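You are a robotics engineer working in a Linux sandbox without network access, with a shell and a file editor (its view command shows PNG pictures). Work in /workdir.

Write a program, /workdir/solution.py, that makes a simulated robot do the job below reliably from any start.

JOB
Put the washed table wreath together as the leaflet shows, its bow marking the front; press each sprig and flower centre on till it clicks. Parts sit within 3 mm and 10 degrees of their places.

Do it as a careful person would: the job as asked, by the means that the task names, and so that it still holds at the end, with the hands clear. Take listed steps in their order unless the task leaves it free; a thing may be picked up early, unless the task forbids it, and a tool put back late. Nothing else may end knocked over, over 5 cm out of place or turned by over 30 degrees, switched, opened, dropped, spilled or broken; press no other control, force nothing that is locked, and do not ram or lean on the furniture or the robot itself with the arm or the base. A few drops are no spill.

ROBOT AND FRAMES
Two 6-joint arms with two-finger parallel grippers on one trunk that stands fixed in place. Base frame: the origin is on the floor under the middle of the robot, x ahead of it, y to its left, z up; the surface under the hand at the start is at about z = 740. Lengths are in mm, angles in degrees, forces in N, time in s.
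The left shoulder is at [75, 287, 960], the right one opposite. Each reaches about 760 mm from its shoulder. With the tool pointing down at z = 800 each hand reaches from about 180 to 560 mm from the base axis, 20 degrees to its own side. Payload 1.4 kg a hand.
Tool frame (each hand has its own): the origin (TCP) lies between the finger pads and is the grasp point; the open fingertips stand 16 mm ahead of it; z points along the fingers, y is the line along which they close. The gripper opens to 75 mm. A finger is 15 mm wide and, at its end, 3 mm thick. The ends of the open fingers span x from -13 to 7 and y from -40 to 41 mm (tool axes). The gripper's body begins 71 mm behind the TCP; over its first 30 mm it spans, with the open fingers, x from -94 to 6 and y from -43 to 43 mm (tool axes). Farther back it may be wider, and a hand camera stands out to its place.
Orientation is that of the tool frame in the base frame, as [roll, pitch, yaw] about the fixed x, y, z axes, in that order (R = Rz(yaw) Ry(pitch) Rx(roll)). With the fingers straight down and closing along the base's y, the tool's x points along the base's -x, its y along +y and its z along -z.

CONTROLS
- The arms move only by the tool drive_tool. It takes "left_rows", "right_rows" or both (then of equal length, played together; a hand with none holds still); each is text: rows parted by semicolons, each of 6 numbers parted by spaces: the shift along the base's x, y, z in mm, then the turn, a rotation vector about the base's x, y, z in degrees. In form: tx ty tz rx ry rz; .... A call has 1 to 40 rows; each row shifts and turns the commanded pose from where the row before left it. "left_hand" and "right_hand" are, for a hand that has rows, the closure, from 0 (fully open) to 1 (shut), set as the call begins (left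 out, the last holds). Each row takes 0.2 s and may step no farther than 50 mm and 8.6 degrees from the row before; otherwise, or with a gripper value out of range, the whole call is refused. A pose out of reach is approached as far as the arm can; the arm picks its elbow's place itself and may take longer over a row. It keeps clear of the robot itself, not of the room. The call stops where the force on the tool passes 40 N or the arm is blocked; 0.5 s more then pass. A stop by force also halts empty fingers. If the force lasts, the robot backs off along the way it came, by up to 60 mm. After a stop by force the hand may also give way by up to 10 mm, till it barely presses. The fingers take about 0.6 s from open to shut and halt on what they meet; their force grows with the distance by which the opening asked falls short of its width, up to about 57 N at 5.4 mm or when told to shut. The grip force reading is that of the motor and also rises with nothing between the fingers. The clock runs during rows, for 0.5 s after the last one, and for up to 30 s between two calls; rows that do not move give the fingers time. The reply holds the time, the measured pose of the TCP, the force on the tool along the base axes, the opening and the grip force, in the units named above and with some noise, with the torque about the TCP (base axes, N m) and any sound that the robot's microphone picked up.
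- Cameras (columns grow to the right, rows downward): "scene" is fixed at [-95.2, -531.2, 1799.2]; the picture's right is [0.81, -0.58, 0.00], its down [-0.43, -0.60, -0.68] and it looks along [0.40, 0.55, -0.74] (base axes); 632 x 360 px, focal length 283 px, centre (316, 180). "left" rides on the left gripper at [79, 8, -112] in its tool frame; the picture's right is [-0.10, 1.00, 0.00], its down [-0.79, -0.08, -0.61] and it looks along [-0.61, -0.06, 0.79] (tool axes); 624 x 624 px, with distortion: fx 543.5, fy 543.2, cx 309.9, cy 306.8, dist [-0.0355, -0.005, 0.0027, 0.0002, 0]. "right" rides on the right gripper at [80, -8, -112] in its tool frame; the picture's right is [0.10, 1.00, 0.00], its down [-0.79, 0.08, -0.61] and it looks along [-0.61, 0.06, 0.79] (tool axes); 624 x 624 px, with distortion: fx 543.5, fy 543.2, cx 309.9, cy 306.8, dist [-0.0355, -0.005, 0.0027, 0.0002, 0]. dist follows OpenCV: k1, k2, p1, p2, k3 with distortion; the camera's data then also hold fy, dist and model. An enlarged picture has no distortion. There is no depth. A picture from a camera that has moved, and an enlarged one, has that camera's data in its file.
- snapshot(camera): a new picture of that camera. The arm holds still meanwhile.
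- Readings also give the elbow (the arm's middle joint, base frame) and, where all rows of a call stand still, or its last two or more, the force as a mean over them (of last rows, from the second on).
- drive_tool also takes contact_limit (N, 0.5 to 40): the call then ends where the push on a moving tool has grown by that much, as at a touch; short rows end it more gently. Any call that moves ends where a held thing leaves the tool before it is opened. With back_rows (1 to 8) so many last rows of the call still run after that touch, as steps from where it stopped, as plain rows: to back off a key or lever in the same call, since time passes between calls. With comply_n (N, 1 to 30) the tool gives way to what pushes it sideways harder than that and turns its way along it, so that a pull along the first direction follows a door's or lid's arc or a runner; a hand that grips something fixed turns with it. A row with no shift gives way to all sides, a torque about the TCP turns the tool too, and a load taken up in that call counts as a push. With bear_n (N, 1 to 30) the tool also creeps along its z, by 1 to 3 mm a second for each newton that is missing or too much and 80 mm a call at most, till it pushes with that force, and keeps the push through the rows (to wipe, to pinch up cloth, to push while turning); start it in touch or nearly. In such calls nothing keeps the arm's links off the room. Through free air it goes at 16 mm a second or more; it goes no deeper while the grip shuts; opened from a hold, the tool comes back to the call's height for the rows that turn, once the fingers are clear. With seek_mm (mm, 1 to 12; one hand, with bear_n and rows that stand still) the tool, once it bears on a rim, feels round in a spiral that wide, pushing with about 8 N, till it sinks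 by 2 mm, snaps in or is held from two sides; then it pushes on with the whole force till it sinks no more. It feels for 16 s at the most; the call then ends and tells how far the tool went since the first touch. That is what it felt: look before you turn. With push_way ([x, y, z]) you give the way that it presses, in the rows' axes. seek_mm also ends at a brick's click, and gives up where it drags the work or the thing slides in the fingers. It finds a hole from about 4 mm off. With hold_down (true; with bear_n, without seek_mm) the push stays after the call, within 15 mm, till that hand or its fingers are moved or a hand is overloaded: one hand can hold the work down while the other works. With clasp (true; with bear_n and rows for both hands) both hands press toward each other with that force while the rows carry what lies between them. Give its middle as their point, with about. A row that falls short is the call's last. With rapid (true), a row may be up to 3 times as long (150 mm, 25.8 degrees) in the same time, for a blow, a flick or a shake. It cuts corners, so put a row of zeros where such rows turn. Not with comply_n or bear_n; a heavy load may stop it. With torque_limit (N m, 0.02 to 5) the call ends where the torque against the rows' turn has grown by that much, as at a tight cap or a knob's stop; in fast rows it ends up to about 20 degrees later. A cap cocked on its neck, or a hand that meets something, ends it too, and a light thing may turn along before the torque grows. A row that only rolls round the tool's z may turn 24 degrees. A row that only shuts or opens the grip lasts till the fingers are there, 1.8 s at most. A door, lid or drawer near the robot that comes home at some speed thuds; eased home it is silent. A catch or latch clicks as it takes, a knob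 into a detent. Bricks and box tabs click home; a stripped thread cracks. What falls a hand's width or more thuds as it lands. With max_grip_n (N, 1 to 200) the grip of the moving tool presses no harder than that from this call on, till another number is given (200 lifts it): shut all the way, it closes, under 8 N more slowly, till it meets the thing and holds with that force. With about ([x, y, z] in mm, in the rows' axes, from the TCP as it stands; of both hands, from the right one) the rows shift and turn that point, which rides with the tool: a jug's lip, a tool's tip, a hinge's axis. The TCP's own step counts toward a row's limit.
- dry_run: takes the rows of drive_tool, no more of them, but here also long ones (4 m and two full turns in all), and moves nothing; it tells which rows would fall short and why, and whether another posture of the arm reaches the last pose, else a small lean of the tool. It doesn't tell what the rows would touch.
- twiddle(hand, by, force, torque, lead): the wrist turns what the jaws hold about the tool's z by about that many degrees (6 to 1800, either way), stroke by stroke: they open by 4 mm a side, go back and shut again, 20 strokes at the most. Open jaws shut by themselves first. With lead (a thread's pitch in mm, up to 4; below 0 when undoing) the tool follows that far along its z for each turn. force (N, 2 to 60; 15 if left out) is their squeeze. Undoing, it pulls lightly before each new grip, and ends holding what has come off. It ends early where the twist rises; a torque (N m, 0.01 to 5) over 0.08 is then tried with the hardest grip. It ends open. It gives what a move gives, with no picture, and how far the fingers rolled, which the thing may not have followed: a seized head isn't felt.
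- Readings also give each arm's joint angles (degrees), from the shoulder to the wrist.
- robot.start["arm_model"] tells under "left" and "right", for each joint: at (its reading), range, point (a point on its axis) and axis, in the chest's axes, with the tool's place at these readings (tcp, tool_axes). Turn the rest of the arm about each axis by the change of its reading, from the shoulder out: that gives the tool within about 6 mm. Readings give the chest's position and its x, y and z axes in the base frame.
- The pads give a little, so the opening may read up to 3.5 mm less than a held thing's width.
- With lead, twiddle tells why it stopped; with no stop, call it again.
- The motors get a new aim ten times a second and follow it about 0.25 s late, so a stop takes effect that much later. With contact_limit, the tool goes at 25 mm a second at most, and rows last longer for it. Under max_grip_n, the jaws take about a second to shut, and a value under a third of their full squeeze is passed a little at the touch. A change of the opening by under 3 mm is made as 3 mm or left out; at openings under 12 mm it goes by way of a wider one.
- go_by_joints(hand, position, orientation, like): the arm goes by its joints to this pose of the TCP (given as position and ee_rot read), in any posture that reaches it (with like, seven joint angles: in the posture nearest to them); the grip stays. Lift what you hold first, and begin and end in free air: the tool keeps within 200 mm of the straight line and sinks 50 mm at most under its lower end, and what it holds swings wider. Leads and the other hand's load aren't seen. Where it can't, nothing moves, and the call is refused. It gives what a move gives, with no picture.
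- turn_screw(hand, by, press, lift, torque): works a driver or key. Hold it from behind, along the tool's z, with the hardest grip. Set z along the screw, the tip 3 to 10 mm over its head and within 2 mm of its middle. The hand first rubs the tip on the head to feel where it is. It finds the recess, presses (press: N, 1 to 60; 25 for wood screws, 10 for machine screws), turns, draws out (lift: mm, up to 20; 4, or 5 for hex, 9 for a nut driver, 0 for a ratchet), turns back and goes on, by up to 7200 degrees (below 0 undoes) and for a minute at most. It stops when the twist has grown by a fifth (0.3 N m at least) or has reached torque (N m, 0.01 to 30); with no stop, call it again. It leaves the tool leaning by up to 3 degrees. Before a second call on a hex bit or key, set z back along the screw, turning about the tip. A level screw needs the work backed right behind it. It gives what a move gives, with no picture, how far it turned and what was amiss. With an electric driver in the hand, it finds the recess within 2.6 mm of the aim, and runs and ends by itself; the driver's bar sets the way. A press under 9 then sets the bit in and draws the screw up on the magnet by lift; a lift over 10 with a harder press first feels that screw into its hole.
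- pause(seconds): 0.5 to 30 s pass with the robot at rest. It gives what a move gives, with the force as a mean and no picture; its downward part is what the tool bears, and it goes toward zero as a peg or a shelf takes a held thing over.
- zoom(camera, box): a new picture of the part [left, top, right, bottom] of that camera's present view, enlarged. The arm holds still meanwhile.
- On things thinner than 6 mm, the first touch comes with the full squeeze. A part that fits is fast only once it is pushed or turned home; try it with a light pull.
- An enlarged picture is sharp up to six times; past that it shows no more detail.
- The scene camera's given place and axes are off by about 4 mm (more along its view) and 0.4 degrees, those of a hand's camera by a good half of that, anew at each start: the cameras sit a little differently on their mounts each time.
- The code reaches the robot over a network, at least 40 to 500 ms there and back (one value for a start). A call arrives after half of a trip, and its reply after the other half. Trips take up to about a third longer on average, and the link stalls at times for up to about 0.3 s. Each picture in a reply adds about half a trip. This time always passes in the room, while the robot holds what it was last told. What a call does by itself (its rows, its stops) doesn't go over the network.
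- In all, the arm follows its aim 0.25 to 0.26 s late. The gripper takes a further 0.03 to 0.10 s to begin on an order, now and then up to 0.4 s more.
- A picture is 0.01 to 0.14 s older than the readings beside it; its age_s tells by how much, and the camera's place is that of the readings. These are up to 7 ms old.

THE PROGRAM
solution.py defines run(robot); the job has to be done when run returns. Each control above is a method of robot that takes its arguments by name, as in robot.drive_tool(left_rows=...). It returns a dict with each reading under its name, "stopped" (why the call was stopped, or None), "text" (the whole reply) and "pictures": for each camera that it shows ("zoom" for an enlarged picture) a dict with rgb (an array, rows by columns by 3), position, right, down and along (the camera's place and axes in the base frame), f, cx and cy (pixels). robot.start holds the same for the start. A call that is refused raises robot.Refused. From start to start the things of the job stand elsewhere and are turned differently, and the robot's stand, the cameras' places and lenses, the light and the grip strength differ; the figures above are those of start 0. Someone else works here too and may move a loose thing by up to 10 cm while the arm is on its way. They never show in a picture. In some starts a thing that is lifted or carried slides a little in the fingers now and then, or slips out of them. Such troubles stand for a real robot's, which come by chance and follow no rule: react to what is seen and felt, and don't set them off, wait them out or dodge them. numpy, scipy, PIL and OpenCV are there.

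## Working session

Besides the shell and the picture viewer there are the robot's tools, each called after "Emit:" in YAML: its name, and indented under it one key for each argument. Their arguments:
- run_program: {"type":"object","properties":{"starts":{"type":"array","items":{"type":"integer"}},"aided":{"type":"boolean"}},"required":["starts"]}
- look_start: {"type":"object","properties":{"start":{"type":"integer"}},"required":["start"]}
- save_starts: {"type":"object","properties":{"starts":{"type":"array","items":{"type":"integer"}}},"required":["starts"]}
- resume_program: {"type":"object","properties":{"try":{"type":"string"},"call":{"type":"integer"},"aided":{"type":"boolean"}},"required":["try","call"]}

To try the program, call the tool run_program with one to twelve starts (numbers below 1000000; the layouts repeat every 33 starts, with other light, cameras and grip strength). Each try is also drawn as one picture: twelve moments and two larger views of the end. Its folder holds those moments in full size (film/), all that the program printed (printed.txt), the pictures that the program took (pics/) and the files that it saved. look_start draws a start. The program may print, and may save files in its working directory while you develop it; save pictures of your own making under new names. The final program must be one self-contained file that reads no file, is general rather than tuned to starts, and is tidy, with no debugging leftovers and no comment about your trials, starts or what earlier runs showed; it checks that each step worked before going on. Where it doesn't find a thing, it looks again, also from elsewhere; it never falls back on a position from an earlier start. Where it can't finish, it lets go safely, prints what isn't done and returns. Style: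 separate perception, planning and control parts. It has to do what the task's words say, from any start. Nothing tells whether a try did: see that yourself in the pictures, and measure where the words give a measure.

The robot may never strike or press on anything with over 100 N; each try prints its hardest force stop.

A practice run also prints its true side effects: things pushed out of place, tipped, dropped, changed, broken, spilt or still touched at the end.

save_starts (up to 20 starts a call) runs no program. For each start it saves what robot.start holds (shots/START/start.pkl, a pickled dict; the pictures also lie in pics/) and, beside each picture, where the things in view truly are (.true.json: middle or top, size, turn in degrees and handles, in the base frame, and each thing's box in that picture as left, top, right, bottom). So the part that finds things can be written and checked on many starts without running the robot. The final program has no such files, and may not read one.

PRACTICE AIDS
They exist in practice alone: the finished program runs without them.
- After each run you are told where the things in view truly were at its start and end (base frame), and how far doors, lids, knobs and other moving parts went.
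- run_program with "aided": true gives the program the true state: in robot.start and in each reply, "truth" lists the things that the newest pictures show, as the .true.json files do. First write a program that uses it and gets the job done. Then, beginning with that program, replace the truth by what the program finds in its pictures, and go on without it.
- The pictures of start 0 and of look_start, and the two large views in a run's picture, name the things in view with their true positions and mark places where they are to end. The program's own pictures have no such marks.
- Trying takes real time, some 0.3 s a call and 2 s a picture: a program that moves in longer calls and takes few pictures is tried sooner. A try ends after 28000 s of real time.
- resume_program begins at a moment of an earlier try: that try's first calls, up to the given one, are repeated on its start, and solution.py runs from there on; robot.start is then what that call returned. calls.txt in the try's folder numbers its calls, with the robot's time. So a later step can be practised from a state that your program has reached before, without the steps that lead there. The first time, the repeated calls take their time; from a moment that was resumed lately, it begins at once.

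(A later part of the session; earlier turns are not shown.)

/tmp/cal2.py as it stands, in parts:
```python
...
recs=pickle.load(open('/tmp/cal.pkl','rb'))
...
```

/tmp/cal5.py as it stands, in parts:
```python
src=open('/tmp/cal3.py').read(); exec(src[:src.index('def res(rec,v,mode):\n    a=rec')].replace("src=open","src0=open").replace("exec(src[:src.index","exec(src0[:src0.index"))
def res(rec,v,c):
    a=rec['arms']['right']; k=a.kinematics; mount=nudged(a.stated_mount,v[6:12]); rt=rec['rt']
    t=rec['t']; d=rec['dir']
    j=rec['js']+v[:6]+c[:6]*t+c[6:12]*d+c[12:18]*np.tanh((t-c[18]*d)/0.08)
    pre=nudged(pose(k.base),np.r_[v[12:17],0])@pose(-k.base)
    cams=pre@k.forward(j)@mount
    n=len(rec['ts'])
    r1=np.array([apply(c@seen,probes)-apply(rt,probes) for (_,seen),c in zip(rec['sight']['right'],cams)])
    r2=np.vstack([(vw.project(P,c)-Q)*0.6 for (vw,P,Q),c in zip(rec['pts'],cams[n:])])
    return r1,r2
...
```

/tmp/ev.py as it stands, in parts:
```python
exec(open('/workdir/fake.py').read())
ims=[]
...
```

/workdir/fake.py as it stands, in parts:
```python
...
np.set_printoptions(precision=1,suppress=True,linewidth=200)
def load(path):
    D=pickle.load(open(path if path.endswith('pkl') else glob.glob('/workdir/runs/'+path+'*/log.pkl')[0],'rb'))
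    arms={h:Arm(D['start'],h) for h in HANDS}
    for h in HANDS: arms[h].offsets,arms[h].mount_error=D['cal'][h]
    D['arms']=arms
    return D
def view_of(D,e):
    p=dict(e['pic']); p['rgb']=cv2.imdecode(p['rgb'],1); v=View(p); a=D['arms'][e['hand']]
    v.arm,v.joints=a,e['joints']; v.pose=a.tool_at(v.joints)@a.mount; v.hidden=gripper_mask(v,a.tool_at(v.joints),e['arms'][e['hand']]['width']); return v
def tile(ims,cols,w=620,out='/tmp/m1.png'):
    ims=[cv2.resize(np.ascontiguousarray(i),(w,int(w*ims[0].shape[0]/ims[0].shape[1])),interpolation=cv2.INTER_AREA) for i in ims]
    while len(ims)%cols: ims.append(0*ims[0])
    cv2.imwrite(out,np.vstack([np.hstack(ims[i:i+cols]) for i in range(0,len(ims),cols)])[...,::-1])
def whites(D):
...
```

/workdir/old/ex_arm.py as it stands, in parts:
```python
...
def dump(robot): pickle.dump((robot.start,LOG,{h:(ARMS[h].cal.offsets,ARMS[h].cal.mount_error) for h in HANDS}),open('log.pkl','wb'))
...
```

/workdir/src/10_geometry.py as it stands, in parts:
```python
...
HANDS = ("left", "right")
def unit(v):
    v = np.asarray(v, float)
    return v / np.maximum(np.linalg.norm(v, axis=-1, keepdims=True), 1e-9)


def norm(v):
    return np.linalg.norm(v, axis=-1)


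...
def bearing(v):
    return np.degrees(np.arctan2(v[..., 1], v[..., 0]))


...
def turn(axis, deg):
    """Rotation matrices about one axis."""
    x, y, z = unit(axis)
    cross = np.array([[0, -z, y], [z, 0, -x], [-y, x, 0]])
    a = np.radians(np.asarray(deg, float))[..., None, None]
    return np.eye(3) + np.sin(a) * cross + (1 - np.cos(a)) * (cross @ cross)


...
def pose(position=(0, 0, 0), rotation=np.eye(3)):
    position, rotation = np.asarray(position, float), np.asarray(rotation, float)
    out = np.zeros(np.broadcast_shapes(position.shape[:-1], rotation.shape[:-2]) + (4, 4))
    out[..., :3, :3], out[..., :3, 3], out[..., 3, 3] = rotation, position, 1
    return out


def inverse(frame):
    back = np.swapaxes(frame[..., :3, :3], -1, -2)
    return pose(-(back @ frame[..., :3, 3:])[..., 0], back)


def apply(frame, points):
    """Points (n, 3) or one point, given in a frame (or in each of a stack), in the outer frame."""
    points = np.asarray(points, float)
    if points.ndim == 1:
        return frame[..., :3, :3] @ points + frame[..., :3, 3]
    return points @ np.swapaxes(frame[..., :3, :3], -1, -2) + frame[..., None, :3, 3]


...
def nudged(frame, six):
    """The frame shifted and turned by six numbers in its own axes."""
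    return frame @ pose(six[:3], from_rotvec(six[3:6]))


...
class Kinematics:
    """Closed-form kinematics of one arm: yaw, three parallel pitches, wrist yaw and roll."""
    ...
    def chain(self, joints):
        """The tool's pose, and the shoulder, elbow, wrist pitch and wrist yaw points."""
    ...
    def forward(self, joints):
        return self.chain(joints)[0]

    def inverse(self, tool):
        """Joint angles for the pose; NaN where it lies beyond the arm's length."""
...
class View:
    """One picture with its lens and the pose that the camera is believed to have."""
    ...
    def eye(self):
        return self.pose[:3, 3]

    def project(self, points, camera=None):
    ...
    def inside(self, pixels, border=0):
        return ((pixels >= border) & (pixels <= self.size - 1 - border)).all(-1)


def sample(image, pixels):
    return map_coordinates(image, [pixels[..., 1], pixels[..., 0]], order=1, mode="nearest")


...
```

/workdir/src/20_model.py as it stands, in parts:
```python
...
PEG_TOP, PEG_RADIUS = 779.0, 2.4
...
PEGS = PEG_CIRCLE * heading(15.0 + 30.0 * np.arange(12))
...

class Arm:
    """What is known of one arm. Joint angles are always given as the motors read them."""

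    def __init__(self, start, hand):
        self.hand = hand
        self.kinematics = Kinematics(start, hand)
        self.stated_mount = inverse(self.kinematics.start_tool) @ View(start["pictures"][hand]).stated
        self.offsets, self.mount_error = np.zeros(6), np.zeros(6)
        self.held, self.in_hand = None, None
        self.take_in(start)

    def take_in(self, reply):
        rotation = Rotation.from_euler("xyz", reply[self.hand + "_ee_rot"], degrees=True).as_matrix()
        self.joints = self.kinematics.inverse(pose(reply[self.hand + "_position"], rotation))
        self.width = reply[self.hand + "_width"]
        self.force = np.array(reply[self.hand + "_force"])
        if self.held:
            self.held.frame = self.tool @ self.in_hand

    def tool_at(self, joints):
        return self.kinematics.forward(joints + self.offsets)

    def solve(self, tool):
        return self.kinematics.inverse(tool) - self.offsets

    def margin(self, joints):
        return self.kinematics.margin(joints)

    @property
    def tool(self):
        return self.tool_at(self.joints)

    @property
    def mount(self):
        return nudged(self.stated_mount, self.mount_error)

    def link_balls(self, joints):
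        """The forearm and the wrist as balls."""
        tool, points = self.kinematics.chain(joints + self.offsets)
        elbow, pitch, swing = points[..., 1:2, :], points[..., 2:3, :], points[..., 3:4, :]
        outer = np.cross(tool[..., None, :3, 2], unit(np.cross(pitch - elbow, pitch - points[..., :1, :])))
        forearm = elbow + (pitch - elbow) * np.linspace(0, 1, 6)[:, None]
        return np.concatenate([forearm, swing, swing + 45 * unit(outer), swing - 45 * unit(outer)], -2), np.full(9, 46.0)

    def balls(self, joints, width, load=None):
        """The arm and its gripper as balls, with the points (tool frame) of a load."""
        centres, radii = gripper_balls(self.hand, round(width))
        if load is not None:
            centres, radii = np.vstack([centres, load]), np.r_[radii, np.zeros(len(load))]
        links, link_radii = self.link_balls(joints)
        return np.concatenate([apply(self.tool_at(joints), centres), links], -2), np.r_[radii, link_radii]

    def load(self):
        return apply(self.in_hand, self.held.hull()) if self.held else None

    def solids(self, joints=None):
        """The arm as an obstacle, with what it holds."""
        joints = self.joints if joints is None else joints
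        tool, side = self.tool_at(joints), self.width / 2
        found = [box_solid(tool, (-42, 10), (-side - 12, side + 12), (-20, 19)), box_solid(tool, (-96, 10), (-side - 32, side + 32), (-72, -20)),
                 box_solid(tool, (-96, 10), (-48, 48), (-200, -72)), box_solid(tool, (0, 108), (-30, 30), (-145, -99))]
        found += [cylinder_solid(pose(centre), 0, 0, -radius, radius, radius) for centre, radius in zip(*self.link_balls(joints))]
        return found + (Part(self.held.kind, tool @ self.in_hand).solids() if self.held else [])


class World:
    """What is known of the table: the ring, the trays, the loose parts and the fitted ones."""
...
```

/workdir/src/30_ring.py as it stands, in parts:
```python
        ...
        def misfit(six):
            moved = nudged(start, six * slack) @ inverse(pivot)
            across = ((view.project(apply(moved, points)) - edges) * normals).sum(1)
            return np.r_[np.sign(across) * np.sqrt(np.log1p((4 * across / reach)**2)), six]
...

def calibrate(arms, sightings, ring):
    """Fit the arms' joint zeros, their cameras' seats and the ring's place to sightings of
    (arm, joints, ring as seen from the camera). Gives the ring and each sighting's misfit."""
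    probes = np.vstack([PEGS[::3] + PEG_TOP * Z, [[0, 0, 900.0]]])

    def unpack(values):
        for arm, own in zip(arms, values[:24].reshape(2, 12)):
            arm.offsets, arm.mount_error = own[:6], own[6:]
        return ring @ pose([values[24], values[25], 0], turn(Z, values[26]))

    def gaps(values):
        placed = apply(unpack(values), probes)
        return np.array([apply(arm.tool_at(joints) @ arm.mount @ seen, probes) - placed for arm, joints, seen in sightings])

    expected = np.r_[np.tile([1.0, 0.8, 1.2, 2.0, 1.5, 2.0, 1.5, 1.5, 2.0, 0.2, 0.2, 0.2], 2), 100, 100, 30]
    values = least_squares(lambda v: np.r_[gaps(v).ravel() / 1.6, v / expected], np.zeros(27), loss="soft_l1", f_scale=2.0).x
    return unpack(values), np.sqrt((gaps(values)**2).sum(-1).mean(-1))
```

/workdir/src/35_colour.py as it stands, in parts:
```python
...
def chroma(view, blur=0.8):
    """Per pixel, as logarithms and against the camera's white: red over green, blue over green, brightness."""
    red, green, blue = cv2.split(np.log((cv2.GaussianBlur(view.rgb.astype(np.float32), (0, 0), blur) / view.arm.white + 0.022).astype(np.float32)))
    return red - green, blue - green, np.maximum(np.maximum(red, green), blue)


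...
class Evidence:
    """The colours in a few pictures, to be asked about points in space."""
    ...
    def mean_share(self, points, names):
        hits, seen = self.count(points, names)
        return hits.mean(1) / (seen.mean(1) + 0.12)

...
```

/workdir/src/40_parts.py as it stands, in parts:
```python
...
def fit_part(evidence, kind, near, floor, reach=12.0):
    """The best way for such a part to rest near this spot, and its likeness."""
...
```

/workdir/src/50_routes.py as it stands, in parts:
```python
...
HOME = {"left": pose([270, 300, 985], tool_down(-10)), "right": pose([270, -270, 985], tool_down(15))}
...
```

```bash
cd /workdir && cat > /tmp/cal6.py <<'E'
src=open('/tmp/cal5.py').read(); exec(src[:src.index('def res(rec,v,c)')].replace("src=open('/tmp/cal3.py').read(); exec(src[:src.index(","src1=open('/tmp/cal3.py').read(); exec(src1[:src1.index("))
def sag(js,c):
    a=np.radians(js-Kinematics.STRAIGHT); th=np.cumsum(a[:,1:4],1); o=np.zeros_like(js)
    o[:,1]=c[0]*np.sin(th[:,0])+c[1]*np.cos(th[:,2])+c[7]*np.cos(th[:,1]); o[:,2]=c[2]*np.cos(th[:,2]); o[:,3]=c[3]*np.cos(th[:,2])+c[6]*np.cos(a[:,5]); o[:,4]=c[4]*np.sin(th[:,2])*np.sin(a[:,4])+c[8]*np.sin(a[:,5])
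    return o
def res(rec,v,c):
    a=rec['arms']['right']; k=a.kinematics; mount=nudged(a.stated_mount,v[6:12]); rt=rec['rt']
    j=rec['js']+v[:6]+sag(rec['js'],c)+rec['dir']*[c[5],0,0,0,0,0]
    pre=nudged(pose(k.base),np.r_[v[12:17],0])@pose(-k.base)
    cams=pre@k.forward(j)@mount
    n=len(rec['ts'])
    r1=np.array([apply(c@seen,probes)-apply(rt,probes) for (_,seen),c in zip(rec['sight']['right'],cams)])
    r2=np.vstack([(vw.project(P,c)-Q)*0.6 for (vw,P,Q),c in zip(rec['pts'],cams[n:])])
    return r1,r2
np.set_printoptions(precision=2)
PR=np.r_[[3]*6,2,2,2,.3,.3,.3,20,20,20,2,2]
def flat(rec,v,c): return np.r_[np.concatenate([x.ravel() for x in res(rec,v,c)]),0.4*v/PR]
print(recs[0]['arms']['right'].kinematics.signs,recs[0]['arms']['left'].kinematics.signs)
for name,free in (('full',list(range(9))),('b',[0,3,4,5]),('a',[0,1,3,4,5,6,8])):
    c=np.zeros(9); V=np.zeros((len(recs),17))
    for it in range(5):
        H=np.eye(len(free))*0.1; g=0.1*c[free]; keep=[]
        for rec,v in zip(recs,V):
            r=flat(rec,v,c); Jv=np.array([(flat(rec,v+1e-3*e,c)-r)/1e-3 for e in np.eye(17)]).T; Jc=np.array([(flat(rec,v,c+1e-3*np.eye(9)[i])-r)/1e-3 for i in free]).T
            P=np.linalg.pinv(Jv); Jr=Jc-Jv@(P@Jc); H+=Jr.T@Jr; g=g+Jr.T@r; keep.append((P@r,P@Jc))
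        dc=-np.linalg.solve(H,g); c[free]+=dc
        V=np.array([v-a-b@dc for v,(a,b) in zip(V,keep)])
    o=[[np.sqrt((x**2).sum(-1).mean()) for x in res(rec,v,c)] for rec,v in zip(recs,V)]
    print(name,np.mean(o,0),np.max(o,0),c)
    print(V.mean(0),'\n',V.std(0))
    M=V.mean(0)*np.r_[0,1,1,0,0,0,0,0,1,0,0,0,0,0,1,0,1]; S=np.r_[.5,.4,.5,2,1.5,3,1.5,1.5,2,.15,.15,.15,8,3,2,.15,.35]
    o=[]
    for rec in recs:
        v=least_squares(lambda v:np.r_[res(rec,v,c)[0].ravel()/0.6,(v-M)/S],M).x; r1,r2=res(rec,v,c); o.append((np.sqrt((r1**2).sum(-1).mean()),np.sqrt((r2**2).sum(-1).mean()),norm(r2).max()))
    print('ring only',np.array(o).T)
E
python3 /tmp/cal6.py
```

```text
[ 1.  1.  1.  1. -1.  1.] [-1.  1.  1.  1.  1. -1.]
full [0.55 0.58] [0.9  0.79] [ 0.37  0.2  -0.14  0.93 -0.69 -0.15  0.05  0.46 -0.04]
[ 0.13 -0.06 -0.09  0.65  0.13  0.91 -0.24 -0.54 -1.24 -0.06 -0.06 -0.02  2.58 -1.1  -1.23 -0.08 -0.94] 
 [0.39 0.29 0.4  1.66 1.24 2.97 1.34 1.81 2.   0.13 0.12 0.08 7.15 2.34 1.49 0.15 0.3 ]
ring only [[0.88 0.48 0.35 0.49 0.28 0.41 0.42 0.36 0.5  0.39 0.44]
 [0.74 1.18 0.85 2.95 1.18 0.87 0.84 1.22 0.83 1.1  0.96]
 [1.3  1.78 1.68 4.46 2.76 1.49 1.62 2.84 1.49 2.34 1.8 ]]
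b [0.56 0.59] [0.9  0.78] [ 0.37  0.    0.    0.86 -0.69 -0.15  0.    0.    0.  ]
[ 0.13  0.47 -0.21  0.74  0.13  0.9  -0.23 -0.54 -1.33 -0.02 -0.06 -0.02  2.49 -1.14 -1.45 -0.05 -0.96] 
 [0.39 0.28 0.41 1.67 1.24 2.98 1.34 1.81 1.99 0.13 0.12 0.08 7.16 2.33 1.54 0.16 0.3 ]
ring only [[0.87 0.46 0.32 0.48 0.27 0.43 0.44 0.39 0.54 0.4  0.47]
 [0.7  1.23 0.9  2.86 1.15 0.83 0.71 1.21 0.84 1.11 0.96]
 [1.23 1.99 1.8  4.3  2.68 1.4  1.45 2.87 1.5  2.33 1.82]]
a [0.56 0.59] [0.89 0.79] [ 0.38  0.03  0.    0.88 -0.7  -0.15  0.08  0.   -0.07]
[ 0.13  0.48 -0.23  0.74  0.13  0.9  -0.24 -0.54 -1.12 -0.08 -0.06 -0.02  2.45 -1.18 -1.44 -0.04 -0.96] 
 [0.39 0.28 0.4  1.66 1.24 2.97 1.35 1.82 2.   0.13 0.12 0.08 7.14 2.34 1.49 0.16 0.3 ]
ring only [[0.87 0.45 0.33 0.49 0.28 0.42 0.43 0.38 0.55 0.38 0.46]
 [0.74 1.19 0.93 2.83 1.16 0.85 0.71 1.19 0.89 1.09 0.94]
 [1.26 1.92 1.88 4.31 2.77 1.39 1.48 2.83 1.54 2.31 1.79]]
```

```bash
cd /workdir && python3 - <<'E'
p='/workdir/src/20_model.py'; s=open(p).read()
a=s.index('class Arm:'); b=s.index('    def balls(self, joints')
s=s[:a]+'''class Arm:
    """What is known of one arm. Joint angles are given as the motors read them, less the play in the gears."""

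    def __init__(self, start, hand):
        self.hand = hand
        self.kinematics = Kinematics(start, hand)
        self.stated_mount = inverse(self.kinematics.start_tool) @ View(start["pictures"][hand]).stated
        self.set_errors(np.zeros(17))
        self.play = np.zeros(6)
        self.white = np.full(3, 180.0)
        self.held, self.in_hand = None, None
        self.take_in(start)

    def set_errors(self, values):
        """Six joint zeros, the camera's seat on the gripper, and the shoulder's shift and lean."""
        base = pose(self.kinematics.base)
        self.errors, self.offsets = values, values[:6]
        self.mount = nudged(self.stated_mount, values[6:12])
        self.seat = nudged(base, np.r_[values[12:], 0]) @ inverse(base)

    def take_in(self, reply):
        rotation = Rotation.from_euler("xyz", reply[self.hand + "_ee_rot"], degrees=True).as_matrix()
        self.joints = self.kinematics.inverse(pose(reply[self.hand + "_position"], rotation)) - self.play
        self.width = reply[self.hand + "_width"]
        self.force = np.array(reply[self.hand + "_force"])
        if self.held:
            self.held.frame = self.tool @ self.in_hand

    def bend(self, joints):
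        """What the joints' zeros and the links' weight add to the readings."""
        angles = np.radians(joints - Kinematics.STRAIGHT)
        pitch, none = angles[..., 1:4].sum(-1), 0 * angles[..., 0]
        return self.offsets + np.stack([none, 0.37 * np.sin(angles[..., 1]), none, 0.86 * np.cos(pitch),
                                        -0.69 * np.sin(pitch) * np.sin(angles[..., 4]), none], -1)

    def tool_at(self, joints):
        return self.seat @ self.kinematics.forward(joints + self.bend(joints))

    def solve(self, tool):
        joints = self.kinematics.inverse(inverse(self.seat) @ tool)
        return joints - self.bend(joints - self.bend(joints))

    def margin(self, joints):
        return self.kinematics.margin(joints)

    @property
    def tool(self):
        return self.tool_at(self.joints)

    def link_balls(self, joints):
        """The forearm and the wrist as balls."""
        tool, points = self.kinematics.chain(joints + self.offsets)
        tool, points = self.seat @ tool, apply(self.seat, points)
        elbow, pitch, swing = points[..., 1:2, :], points[..., 2:3, :], points[..., 3:4, :]
        outer = np.cross(tool[..., None, :3, 2], unit(np.cross(pitch - elbow, pitch - points[..., :1, :])))
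        forearm = elbow + (pitch - elbow) * np.linspace(0, 1, 6)[:, None]
        return np.concatenate([forearm, swing, swing + 45 * unit(outer), swing - 45 * unit(outer)], -2), np.full(9, 46.0)

'''+s[b:]
open(p,'w').write(s)
p='/workdir/src/30_ring.py'; s=open(p).read()
s=s[:s.index('def calibrate(')]
s+='''def calibrate(arms, sightings, ring):
    """Fit the arms' errors and the ring's place to sightings of (arm, joints, ring as seen from the camera).
    Gives the ring and each sighting's misfit."""
    probes = np.vstack([PEGS[::3] + PEG_TOP * Z, [[0, 0, 860.0]]])
    groups = [(arm, *map(np.array, zip(*[s[1:] for s in sightings if s[0] is arm]))) for arm in arms if any(s[0] is arm for s in sightings)]

    def unpack(values):
        for arm, own in zip(arms, values[:34].reshape(2, 17)):
            arm.set_errors(own)
        return ring @ pose([values[34], values[35], 0], turn(Z, values[36]))

    def gaps(values):
        placed = apply(unpack(values), probes)
        return np.concatenate([apply(arm.tool_at(joints) @ arm.mount @ seen, probes) - placed for arm, joints, seen in groups])

    expected = np.r_[np.tile([0.5, 0.6, 0.5, 2, 1.5, 3, 1.5, 1.5, 2, 0.15, 0.15, 0.15, 8, 3, 2.5, 0.2, 1.0], 2), 100, 100, 30]
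    values = least_squares(lambda v: np.r_[gaps(v).ravel() / 0.6, v / expected], np.zeros(37), loss="soft_l1", f_scale=2.0).x
    return unpack(values), np.sqrt((gaps(values)**2).sum(-1).mean(-1))
'''
open(p,'w').write(s)
p='/workdir/fake.py'; s=open(p).read()
s+='''
def load(path):
    path=path if path.endswith('pkl') else glob.glob('/workdir/runs/'+path+'*/log.pkl')[0]
    D=pickle.load(open(path,'rb')); arms=D['arms']={h:Arm(D['start'],h) for h in HANDS}
    for h in HANDS: arms[h].set_errors(D['cal'][h]); arms[h].white=D['white'][h]
    return D
'''
open(p,'w').write(s)
E
cat > /tmp/recal.py <<'E'
exec(open('/workdir/fake.py').read())
recs=pickle.load(open('/tmp/cal.pkl','rb')); np.set_printoptions(precision=1)
E=[]
for rec in recs:
    f=glob.glob(f"/workdir/runs/013_start{rec['s']}/log.pkl")[0]; D=pickle.load(open(f,'rb'))
    arms=D['arms']={h:Arm(D['start'],h) for h in HANDS}
    if 'white' not in D:
        for h in HANDS:
            prev=arms[h].solve(HOME[h])[0]; who=None
            for e in D['views']:
                if e['hand']!=h: continue
                if e['who']!=who: prev=arms[h].solve(HOME[h])[0]; who=e['who']
                e['raw']=e['joints'].copy(); d=np.tanh(e['raw'][0]-prev); prev=e['raw'][0]; e['joints']=e['raw']-[0.15*d,0,0,0,0,0]
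    S=[(arms[h],[e['joints'] for e in D['views'] if e['hand']==h and np.allclose(e['raw'],j)][0],seen) for h in HANDS for j,seen in rec['sight'][h]]
    t=time.time(); ring,mis=calibrate(list(arms.values()),S,rec['ring'])
    print(rec['s'],'%.1fs'%(time.time()-t),(ring-rec['rt'])[:2,3],round(bearing(ring[:3,0])-bearing(rec['rt'][:3,0]),1),mis.mean().round(2),mis.max().round(1),arms['left'].errors[12:],arms['right'].errors[12:],arms['left'].errors[:6])
    D['ring']=ring; D['cal']={h:arms[h].errors for h in HANDS}; D['white']=whites(D); D.pop('arms'); pickle.dump(D,open(f,'wb'))
E
python3 /tmp/recal.py && python3 /tmp/ev.py
```

```text
33 0.2s [-0.1 -0.3] 0.0 0.43 0.6 [ 7.9 -0.5 -1.3  0.  -0.4] [-7.9  0.5 -0.8 -0.2 -0.7] [-0.1 -0.3  0.3  1.5 -0.1 -0.4]
34 0.2s [ 0.3 -1.1] -0.1 0.41 0.8 [-5.   0.3  0.4  0.  -1.3] [ 5.  -0.3 -1.4  0.  -1.1] [ 0.4  0.7  0.1 -1.9  0.9  2.9]
35 0.2s [-0.2 -0.2] -0.0 0.3 0.6 [-5.  -0.3 -1.   0.  -0.3] [ 5.   0.3 -1.1 -0.2 -1.1] [ 0.  -0.  -0.6 -0.2  0.2  0.3]
36 0.3s [ 6.9 -5. ] -0.1 0.47 0.7 [-12.4   0.9  -0.6   0.   -0.8] [12.5 -0.9 -1.9 -0.2 -0.8] [ 0.2  0.3 -0.8 -3.9 -0.5  4.8]
37 0.2s [-4.6 -1. ] -0.3 0.35 1.1 [-4.2 -1.8 -1.3  0.  -0.8] [ 4.2  1.8 -2.3 -0.1 -0.6] [ 0.1  0.3 -0.1  0.6  0.7  1.8]
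38 0.2s [3.5 0.1] -0.2 0.46 0.9 [ 9.1 -1.6 -1.8  0.1 -1.3] [-9.1  1.6  1.7  0.  -0. ] [-0.1  0.5  0.3  1.2  0.3 -0.7]
39 0.3s [-7.4  6.3] 0.7 0.43 0.7 [-0.7  1.2 -1.  -0.  -0.9] [ 0.7 -1.2 -0.4  0.  -1.2] [ 0.2  0.2  0.1  2.   1.9 -2. ]
40 0.3s [8.7 0.7] -0.3 0.43 0.7 [-3.2  1.  -0.9 -0.1 -1.1] [ 3.2 -1.  -1.6 -0.2 -1.4] [-0.2  0.5 -0.3 -2.1 -0.1  1.2]
41 0.2s [-9.4  1. ] -0.3 0.46 0.9 [ 1.6 -1.2 -2.   0.2 -0.4] [-1.6  1.2 -1.6  0.  -0.5] [ 0.2  0.  -0.3  3.3  0.8 -1.5]
42 0.2s [ 8.4 -0.6] -0.6 0.43 0.6 [-4.2  0.3  1.5  0.1 -0.7] [ 4.2 -0.3 -0.   0.  -0.9] [ 0.3  0.3 -0.2 -2.9  0.6 -0.5]
43 0.2s [-1.7  4.4] 0.1 0.41 0.6 [-6.6  2.9  0.3 -0.1 -0.6] [ 6.6 -2.9 -2.9 -0.2 -1.3] [-0.2  0.1 -0.1 -0.8  0.   0.3]
33 t4.7 [('tray', 1.02, (750.7)), (8, 84), ('tray', 1.06, (752.6)), (8, 34)]
34 t3.5 [('tray', 0.99, (752.0)), (8, 51), ('tray', 1.12, (752.4)), (9, 6)]
35 t4.7 [('tray', 1.09, (750.5)), (8, 67), ('tray', 1.06, (751.0)), (9, 68)]
36 t3.5 [('tray', 0.92, (751.3)), (8, 82), ('tray', 1.05, (751.4)), (9, 28)]
37 t4.5 [('tray', 0.98, (751.5)), (8, 118), ('tray', 1.1, (752.6)), (9, 25)]
38 t3.4 [('tray', 1.05, (753.0)), (8, 73), ('tray', 1.11, (750.4)), (9, 79)]
39 t4.3 [('tray', 1.06, (751.5)), (8, 90), ('tray', 1.13, (752.3)), (9, 38)]
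40 t4.4 [('tray', 1.12, (751.7)), (8, 111), ('tray', 1.13, (752.5)), (9, 12)]
41 t3.2 [('tray', 0.99, (752.6)), (8, 61), ('tray', 1.05, (751.3)), (9, 45)]
42 t4.4 [('tray', 0.98, (752.7)), (8, 73), ('tray', 1.08, (751.5)), (9, 16)]
43 t2.9 [('tray', 1.03, (752.6)), (8, 117), ('tray', 1.13, (753.7)), (9, 38)]
```

```bash
cd /workdir && cat > /tmp/t.py <<'E'
exec(open('/workdir/fake.py').read())
np.set_printoptions(precision=2)
for s in range(33,44):
    D=load(f'013_start{s}'); x,y=D['ring'][:2,3]; W=World(); W.ring=D['ring']
    es=[e for e in D['views'] if e['who']=='survey' and e['hand']=='right']
    vs=[view_of(D,e) for e in es]; ev=Evidence(vs)
    c=np.array([t['centre'] for e in D['views'] for t in e['truth'] if 'candle' in t['name']][0],float)
    r=np.array([t['centre'] for e in D['views'] for t in e['truth'] if 'wreath ring' in t['name']][0],float); c[:2]+=D['ring'][:2,3]-r[:2]
    p,w=fit_part(ev,'candle',c,744.,6.)
    cols=[]
    for v in vs:
        px=v.project(apply(p.frame,np.array([[0,0,99.],[0,15,90],[15,0,90]])))
        if v.inside(px).all() and not sample(v.hidden,px).any(): ch=chroma(v); cols.append([[sample(k,px)[i] for k in ch[:2]] for i in (0,1)])
    print(s,round(w,2),p.middle-c,[round(float(ev.mean_share(apply(p.frame[None],pts),n)[0]),2) for pts,n,_ in LOOKS['candle']],np.array(cols).reshape(-1,4).round(2).tolist())
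E
python3 /tmp/t.py | sed 's/\([0-9]\.[0-9][0-9]\)[0-9]*/\1/g'
```

```text
33 0.92 [-2.88  0.93  1.11] [0.74, 0.95, 0.0, 0.56] [[0.25, -0.62, 0.05, -0.10], [0.23, -0.57, 0.01, -0.07]]
34 0.8 [-1.04  1.95 -1.34] [0.71, 0.91, 0.0, 0.26] [[0.33, -0.64, 0.0, -0.02], [0.23, -0.58, 0.05, -0.10], [0.15, -0.60, 0.00, -0.03]]
35 0.89 [ 0.2   0.01 -1.16] [0.78, 0.93, 0.0, 0.37] [[0.28, -0.64, 0.00, -0.05], [0.23, -0.57, 0.02, -0.10], [0.20, -0.58, 0.01, -0.07]]
36 0.83 [-3.64  1.03 -0.59] [0.68, 0.91, 0.0, 0.43] [[0.20, -0.49, 0.00, -0.05], [0.27, -0.62, 0.01, -0.07], [0.30, -0.62, 0.07, -0.15]]
37 0.98 [-2.46  0.67 -0.56] [0.8, 0.94, 0.0, 0.62] [[0.23, -0.58, 0.07, -0.15], [0.15, -0.56, 0.01, -0.05], [0.23, -0.56, 0.05, -0.15]]
38 0.83 [-2.   -0.84 -0.55] [0.66, 0.92, 0.0, 0.46] []
39 0.75 [ 2.66 -0.29 -2.09] [0.65, 0.94, 0.0, 0.23] [[0.31, -0.66, 0.01, -0.05], [0.23, -0.56, 0.01, -0.05], [0.33, -0.68, 0.00, -0.05]]
40 0.95 [-1.27 -0.5  -0.66] [0.82, 0.94, 0.01, 0.5] [[0.28, -0.67, 0.05, -0.09], [0.20, -0.56, 0.01, -0.07]]
41 0.85 [-1.09 -0.84 -1.8 ] [0.76, 0.91, 0.0, 0.34] [[0.25, -0.61, 0.00, -0.09], [0.28, -0.67, 0.01, -0.05], [0.28, -0.68, 0.02, -0.07], [0.30, -0.64, 0.01, -0.07]]
42 0.93 [-2.49  0.8  -1.53] [0.72, 0.92, 0.0, 0.65] [[0.21, -0.61, 0.01, -0.07]]
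43 1.05 [ 0.23  0.47 -0.12] [0.79, 0.95, 0.0, 0.86] [[0.27, -0.62, 0.01, -0.07], [0.23, -0.61, 0.02, -0.07], [0.25, -0.60, 0.03, -0.12]]
```

```bash
cd /workdir && grep -v "head pan" runs/013_start44/printed.txt | head -8 | cut -c1-300; tail -5 runs/013_start44/calls.txt | cut -c1-250; cat > /tmp/t.py <<'E'
exec(open('/workdir/fake.py').read())
D=pickle.load(open('/workdir/runs/013_start44/log.pkl','rb'))
a=Arm(D['start'],'left')
for n,name,r in D['calls'][-4:]:
    a.take_in(r); print(n,name,a.joints,a.tool[:3,3],a.tool[:3,2],{k:v for k,v in r.items() if not k.startswith(('left','right','chest'))})
t,p=a.kinematics.chain(a.joints); print(p, apply(t,[85,8,-122]), apply(t,[-44,0,-150]), a.kinematics.limits)
E
python3 /tmp/t.py; python3 - <<'E'
import cv2,glob
f=sorted(glob.glob('/workdir/runs/013_start44/film/*'))[-1]; print(f); im=cv2.imread(f); cv2.imwrite('/tmp/m1.png',im); print(im.shape)
E
```

```text
cpu 2 views 6
Traceback (most recent call last):
  File "solution.py", line 1020, in run
    try: _run(Spy(robot))
14 35.1 s drive_tool
15 35.2 s snapshot
16 39.6 s drive_tool
17 40.6 s drive_tool
18 41.7 s drive_tool
/workdir/runs/013_start44/film/11_42s.png
(400, 640, 3)Traceback (most recent call last):
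  File "/tmp/t.py", line 5, in <module>
    a.take_in(r); print(n,name,a.joints,a.tool[:3,3],a.tool[:3,2],{k:v for k,v in r.items() if not k.startswith(('left','right','chest'))})
    ~~~~~~~~~^^^
  File "/workdir/src/20_model.py", line 136, in take_in
    rotation = Rotation.from_euler("xyz", reply[self.hand + "_ee_rot"], degrees=True).as_matrix()
                                          ~~~~~^^^^^^^^^^^^^^^^^^^^^^^
KeyError: 'left_ee_rot'
```

View /tmp/m1.png

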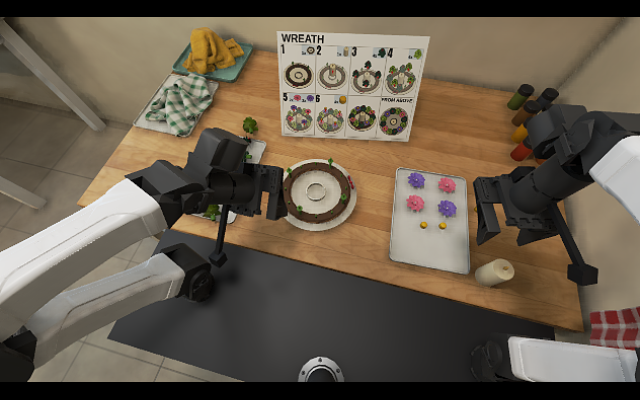

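```bash
cd /workdir && sed -i "s/for n,name,r in D\['calls'\]\[-4:\]:/for n,name,r in D['calls'][-3:]:/" /tmp/t.py && python3 /tmp/t.py | cut -c1-600
```

```text
16 drive_tool [ 19.9 -38.5 147.7  36.1  80.9  19. ] [239.1 192.6 924.8] [ 0.5 -0.3 -0.8] {'stopped': None, 'time_s': 39.6, 'head pan, tilt': [14.5, 63.1]}
17 drive_tool [ 19.9 -38.4 147.7  36.1  80.9  18.9] [239.2 192.6 924.8] [ 0.5 -0.3 -0.8] {'stopped': None, 'time_s': 40.6, 'head pan, tilt': [14.5, 63.1]}
18 drive_tool [ 19.9 -38.4 147.7  36.2  80.9  18.9] [239.2 192.6 924.9] [ 0.5 -0.3 -0.8] {'stopped': None, 'time_s': 41.7, 'head pan, tilt': [14.5, 63.1]}
[[  78.7  293.1  960.1]
 [ -75.7  348.9 1166.8]
 [ 160.5  263.6 1142.9]
 [ 200.   249.3 1082. ]] [110.2 238.3 979.7] [ 207.7  243.8 1068.8] [[-148.  173.]
 [ -88.  118.]
 [   2.  175.]
 [ -88.   88.]
 [   2.  178.]
 [-118.  118.]]
```

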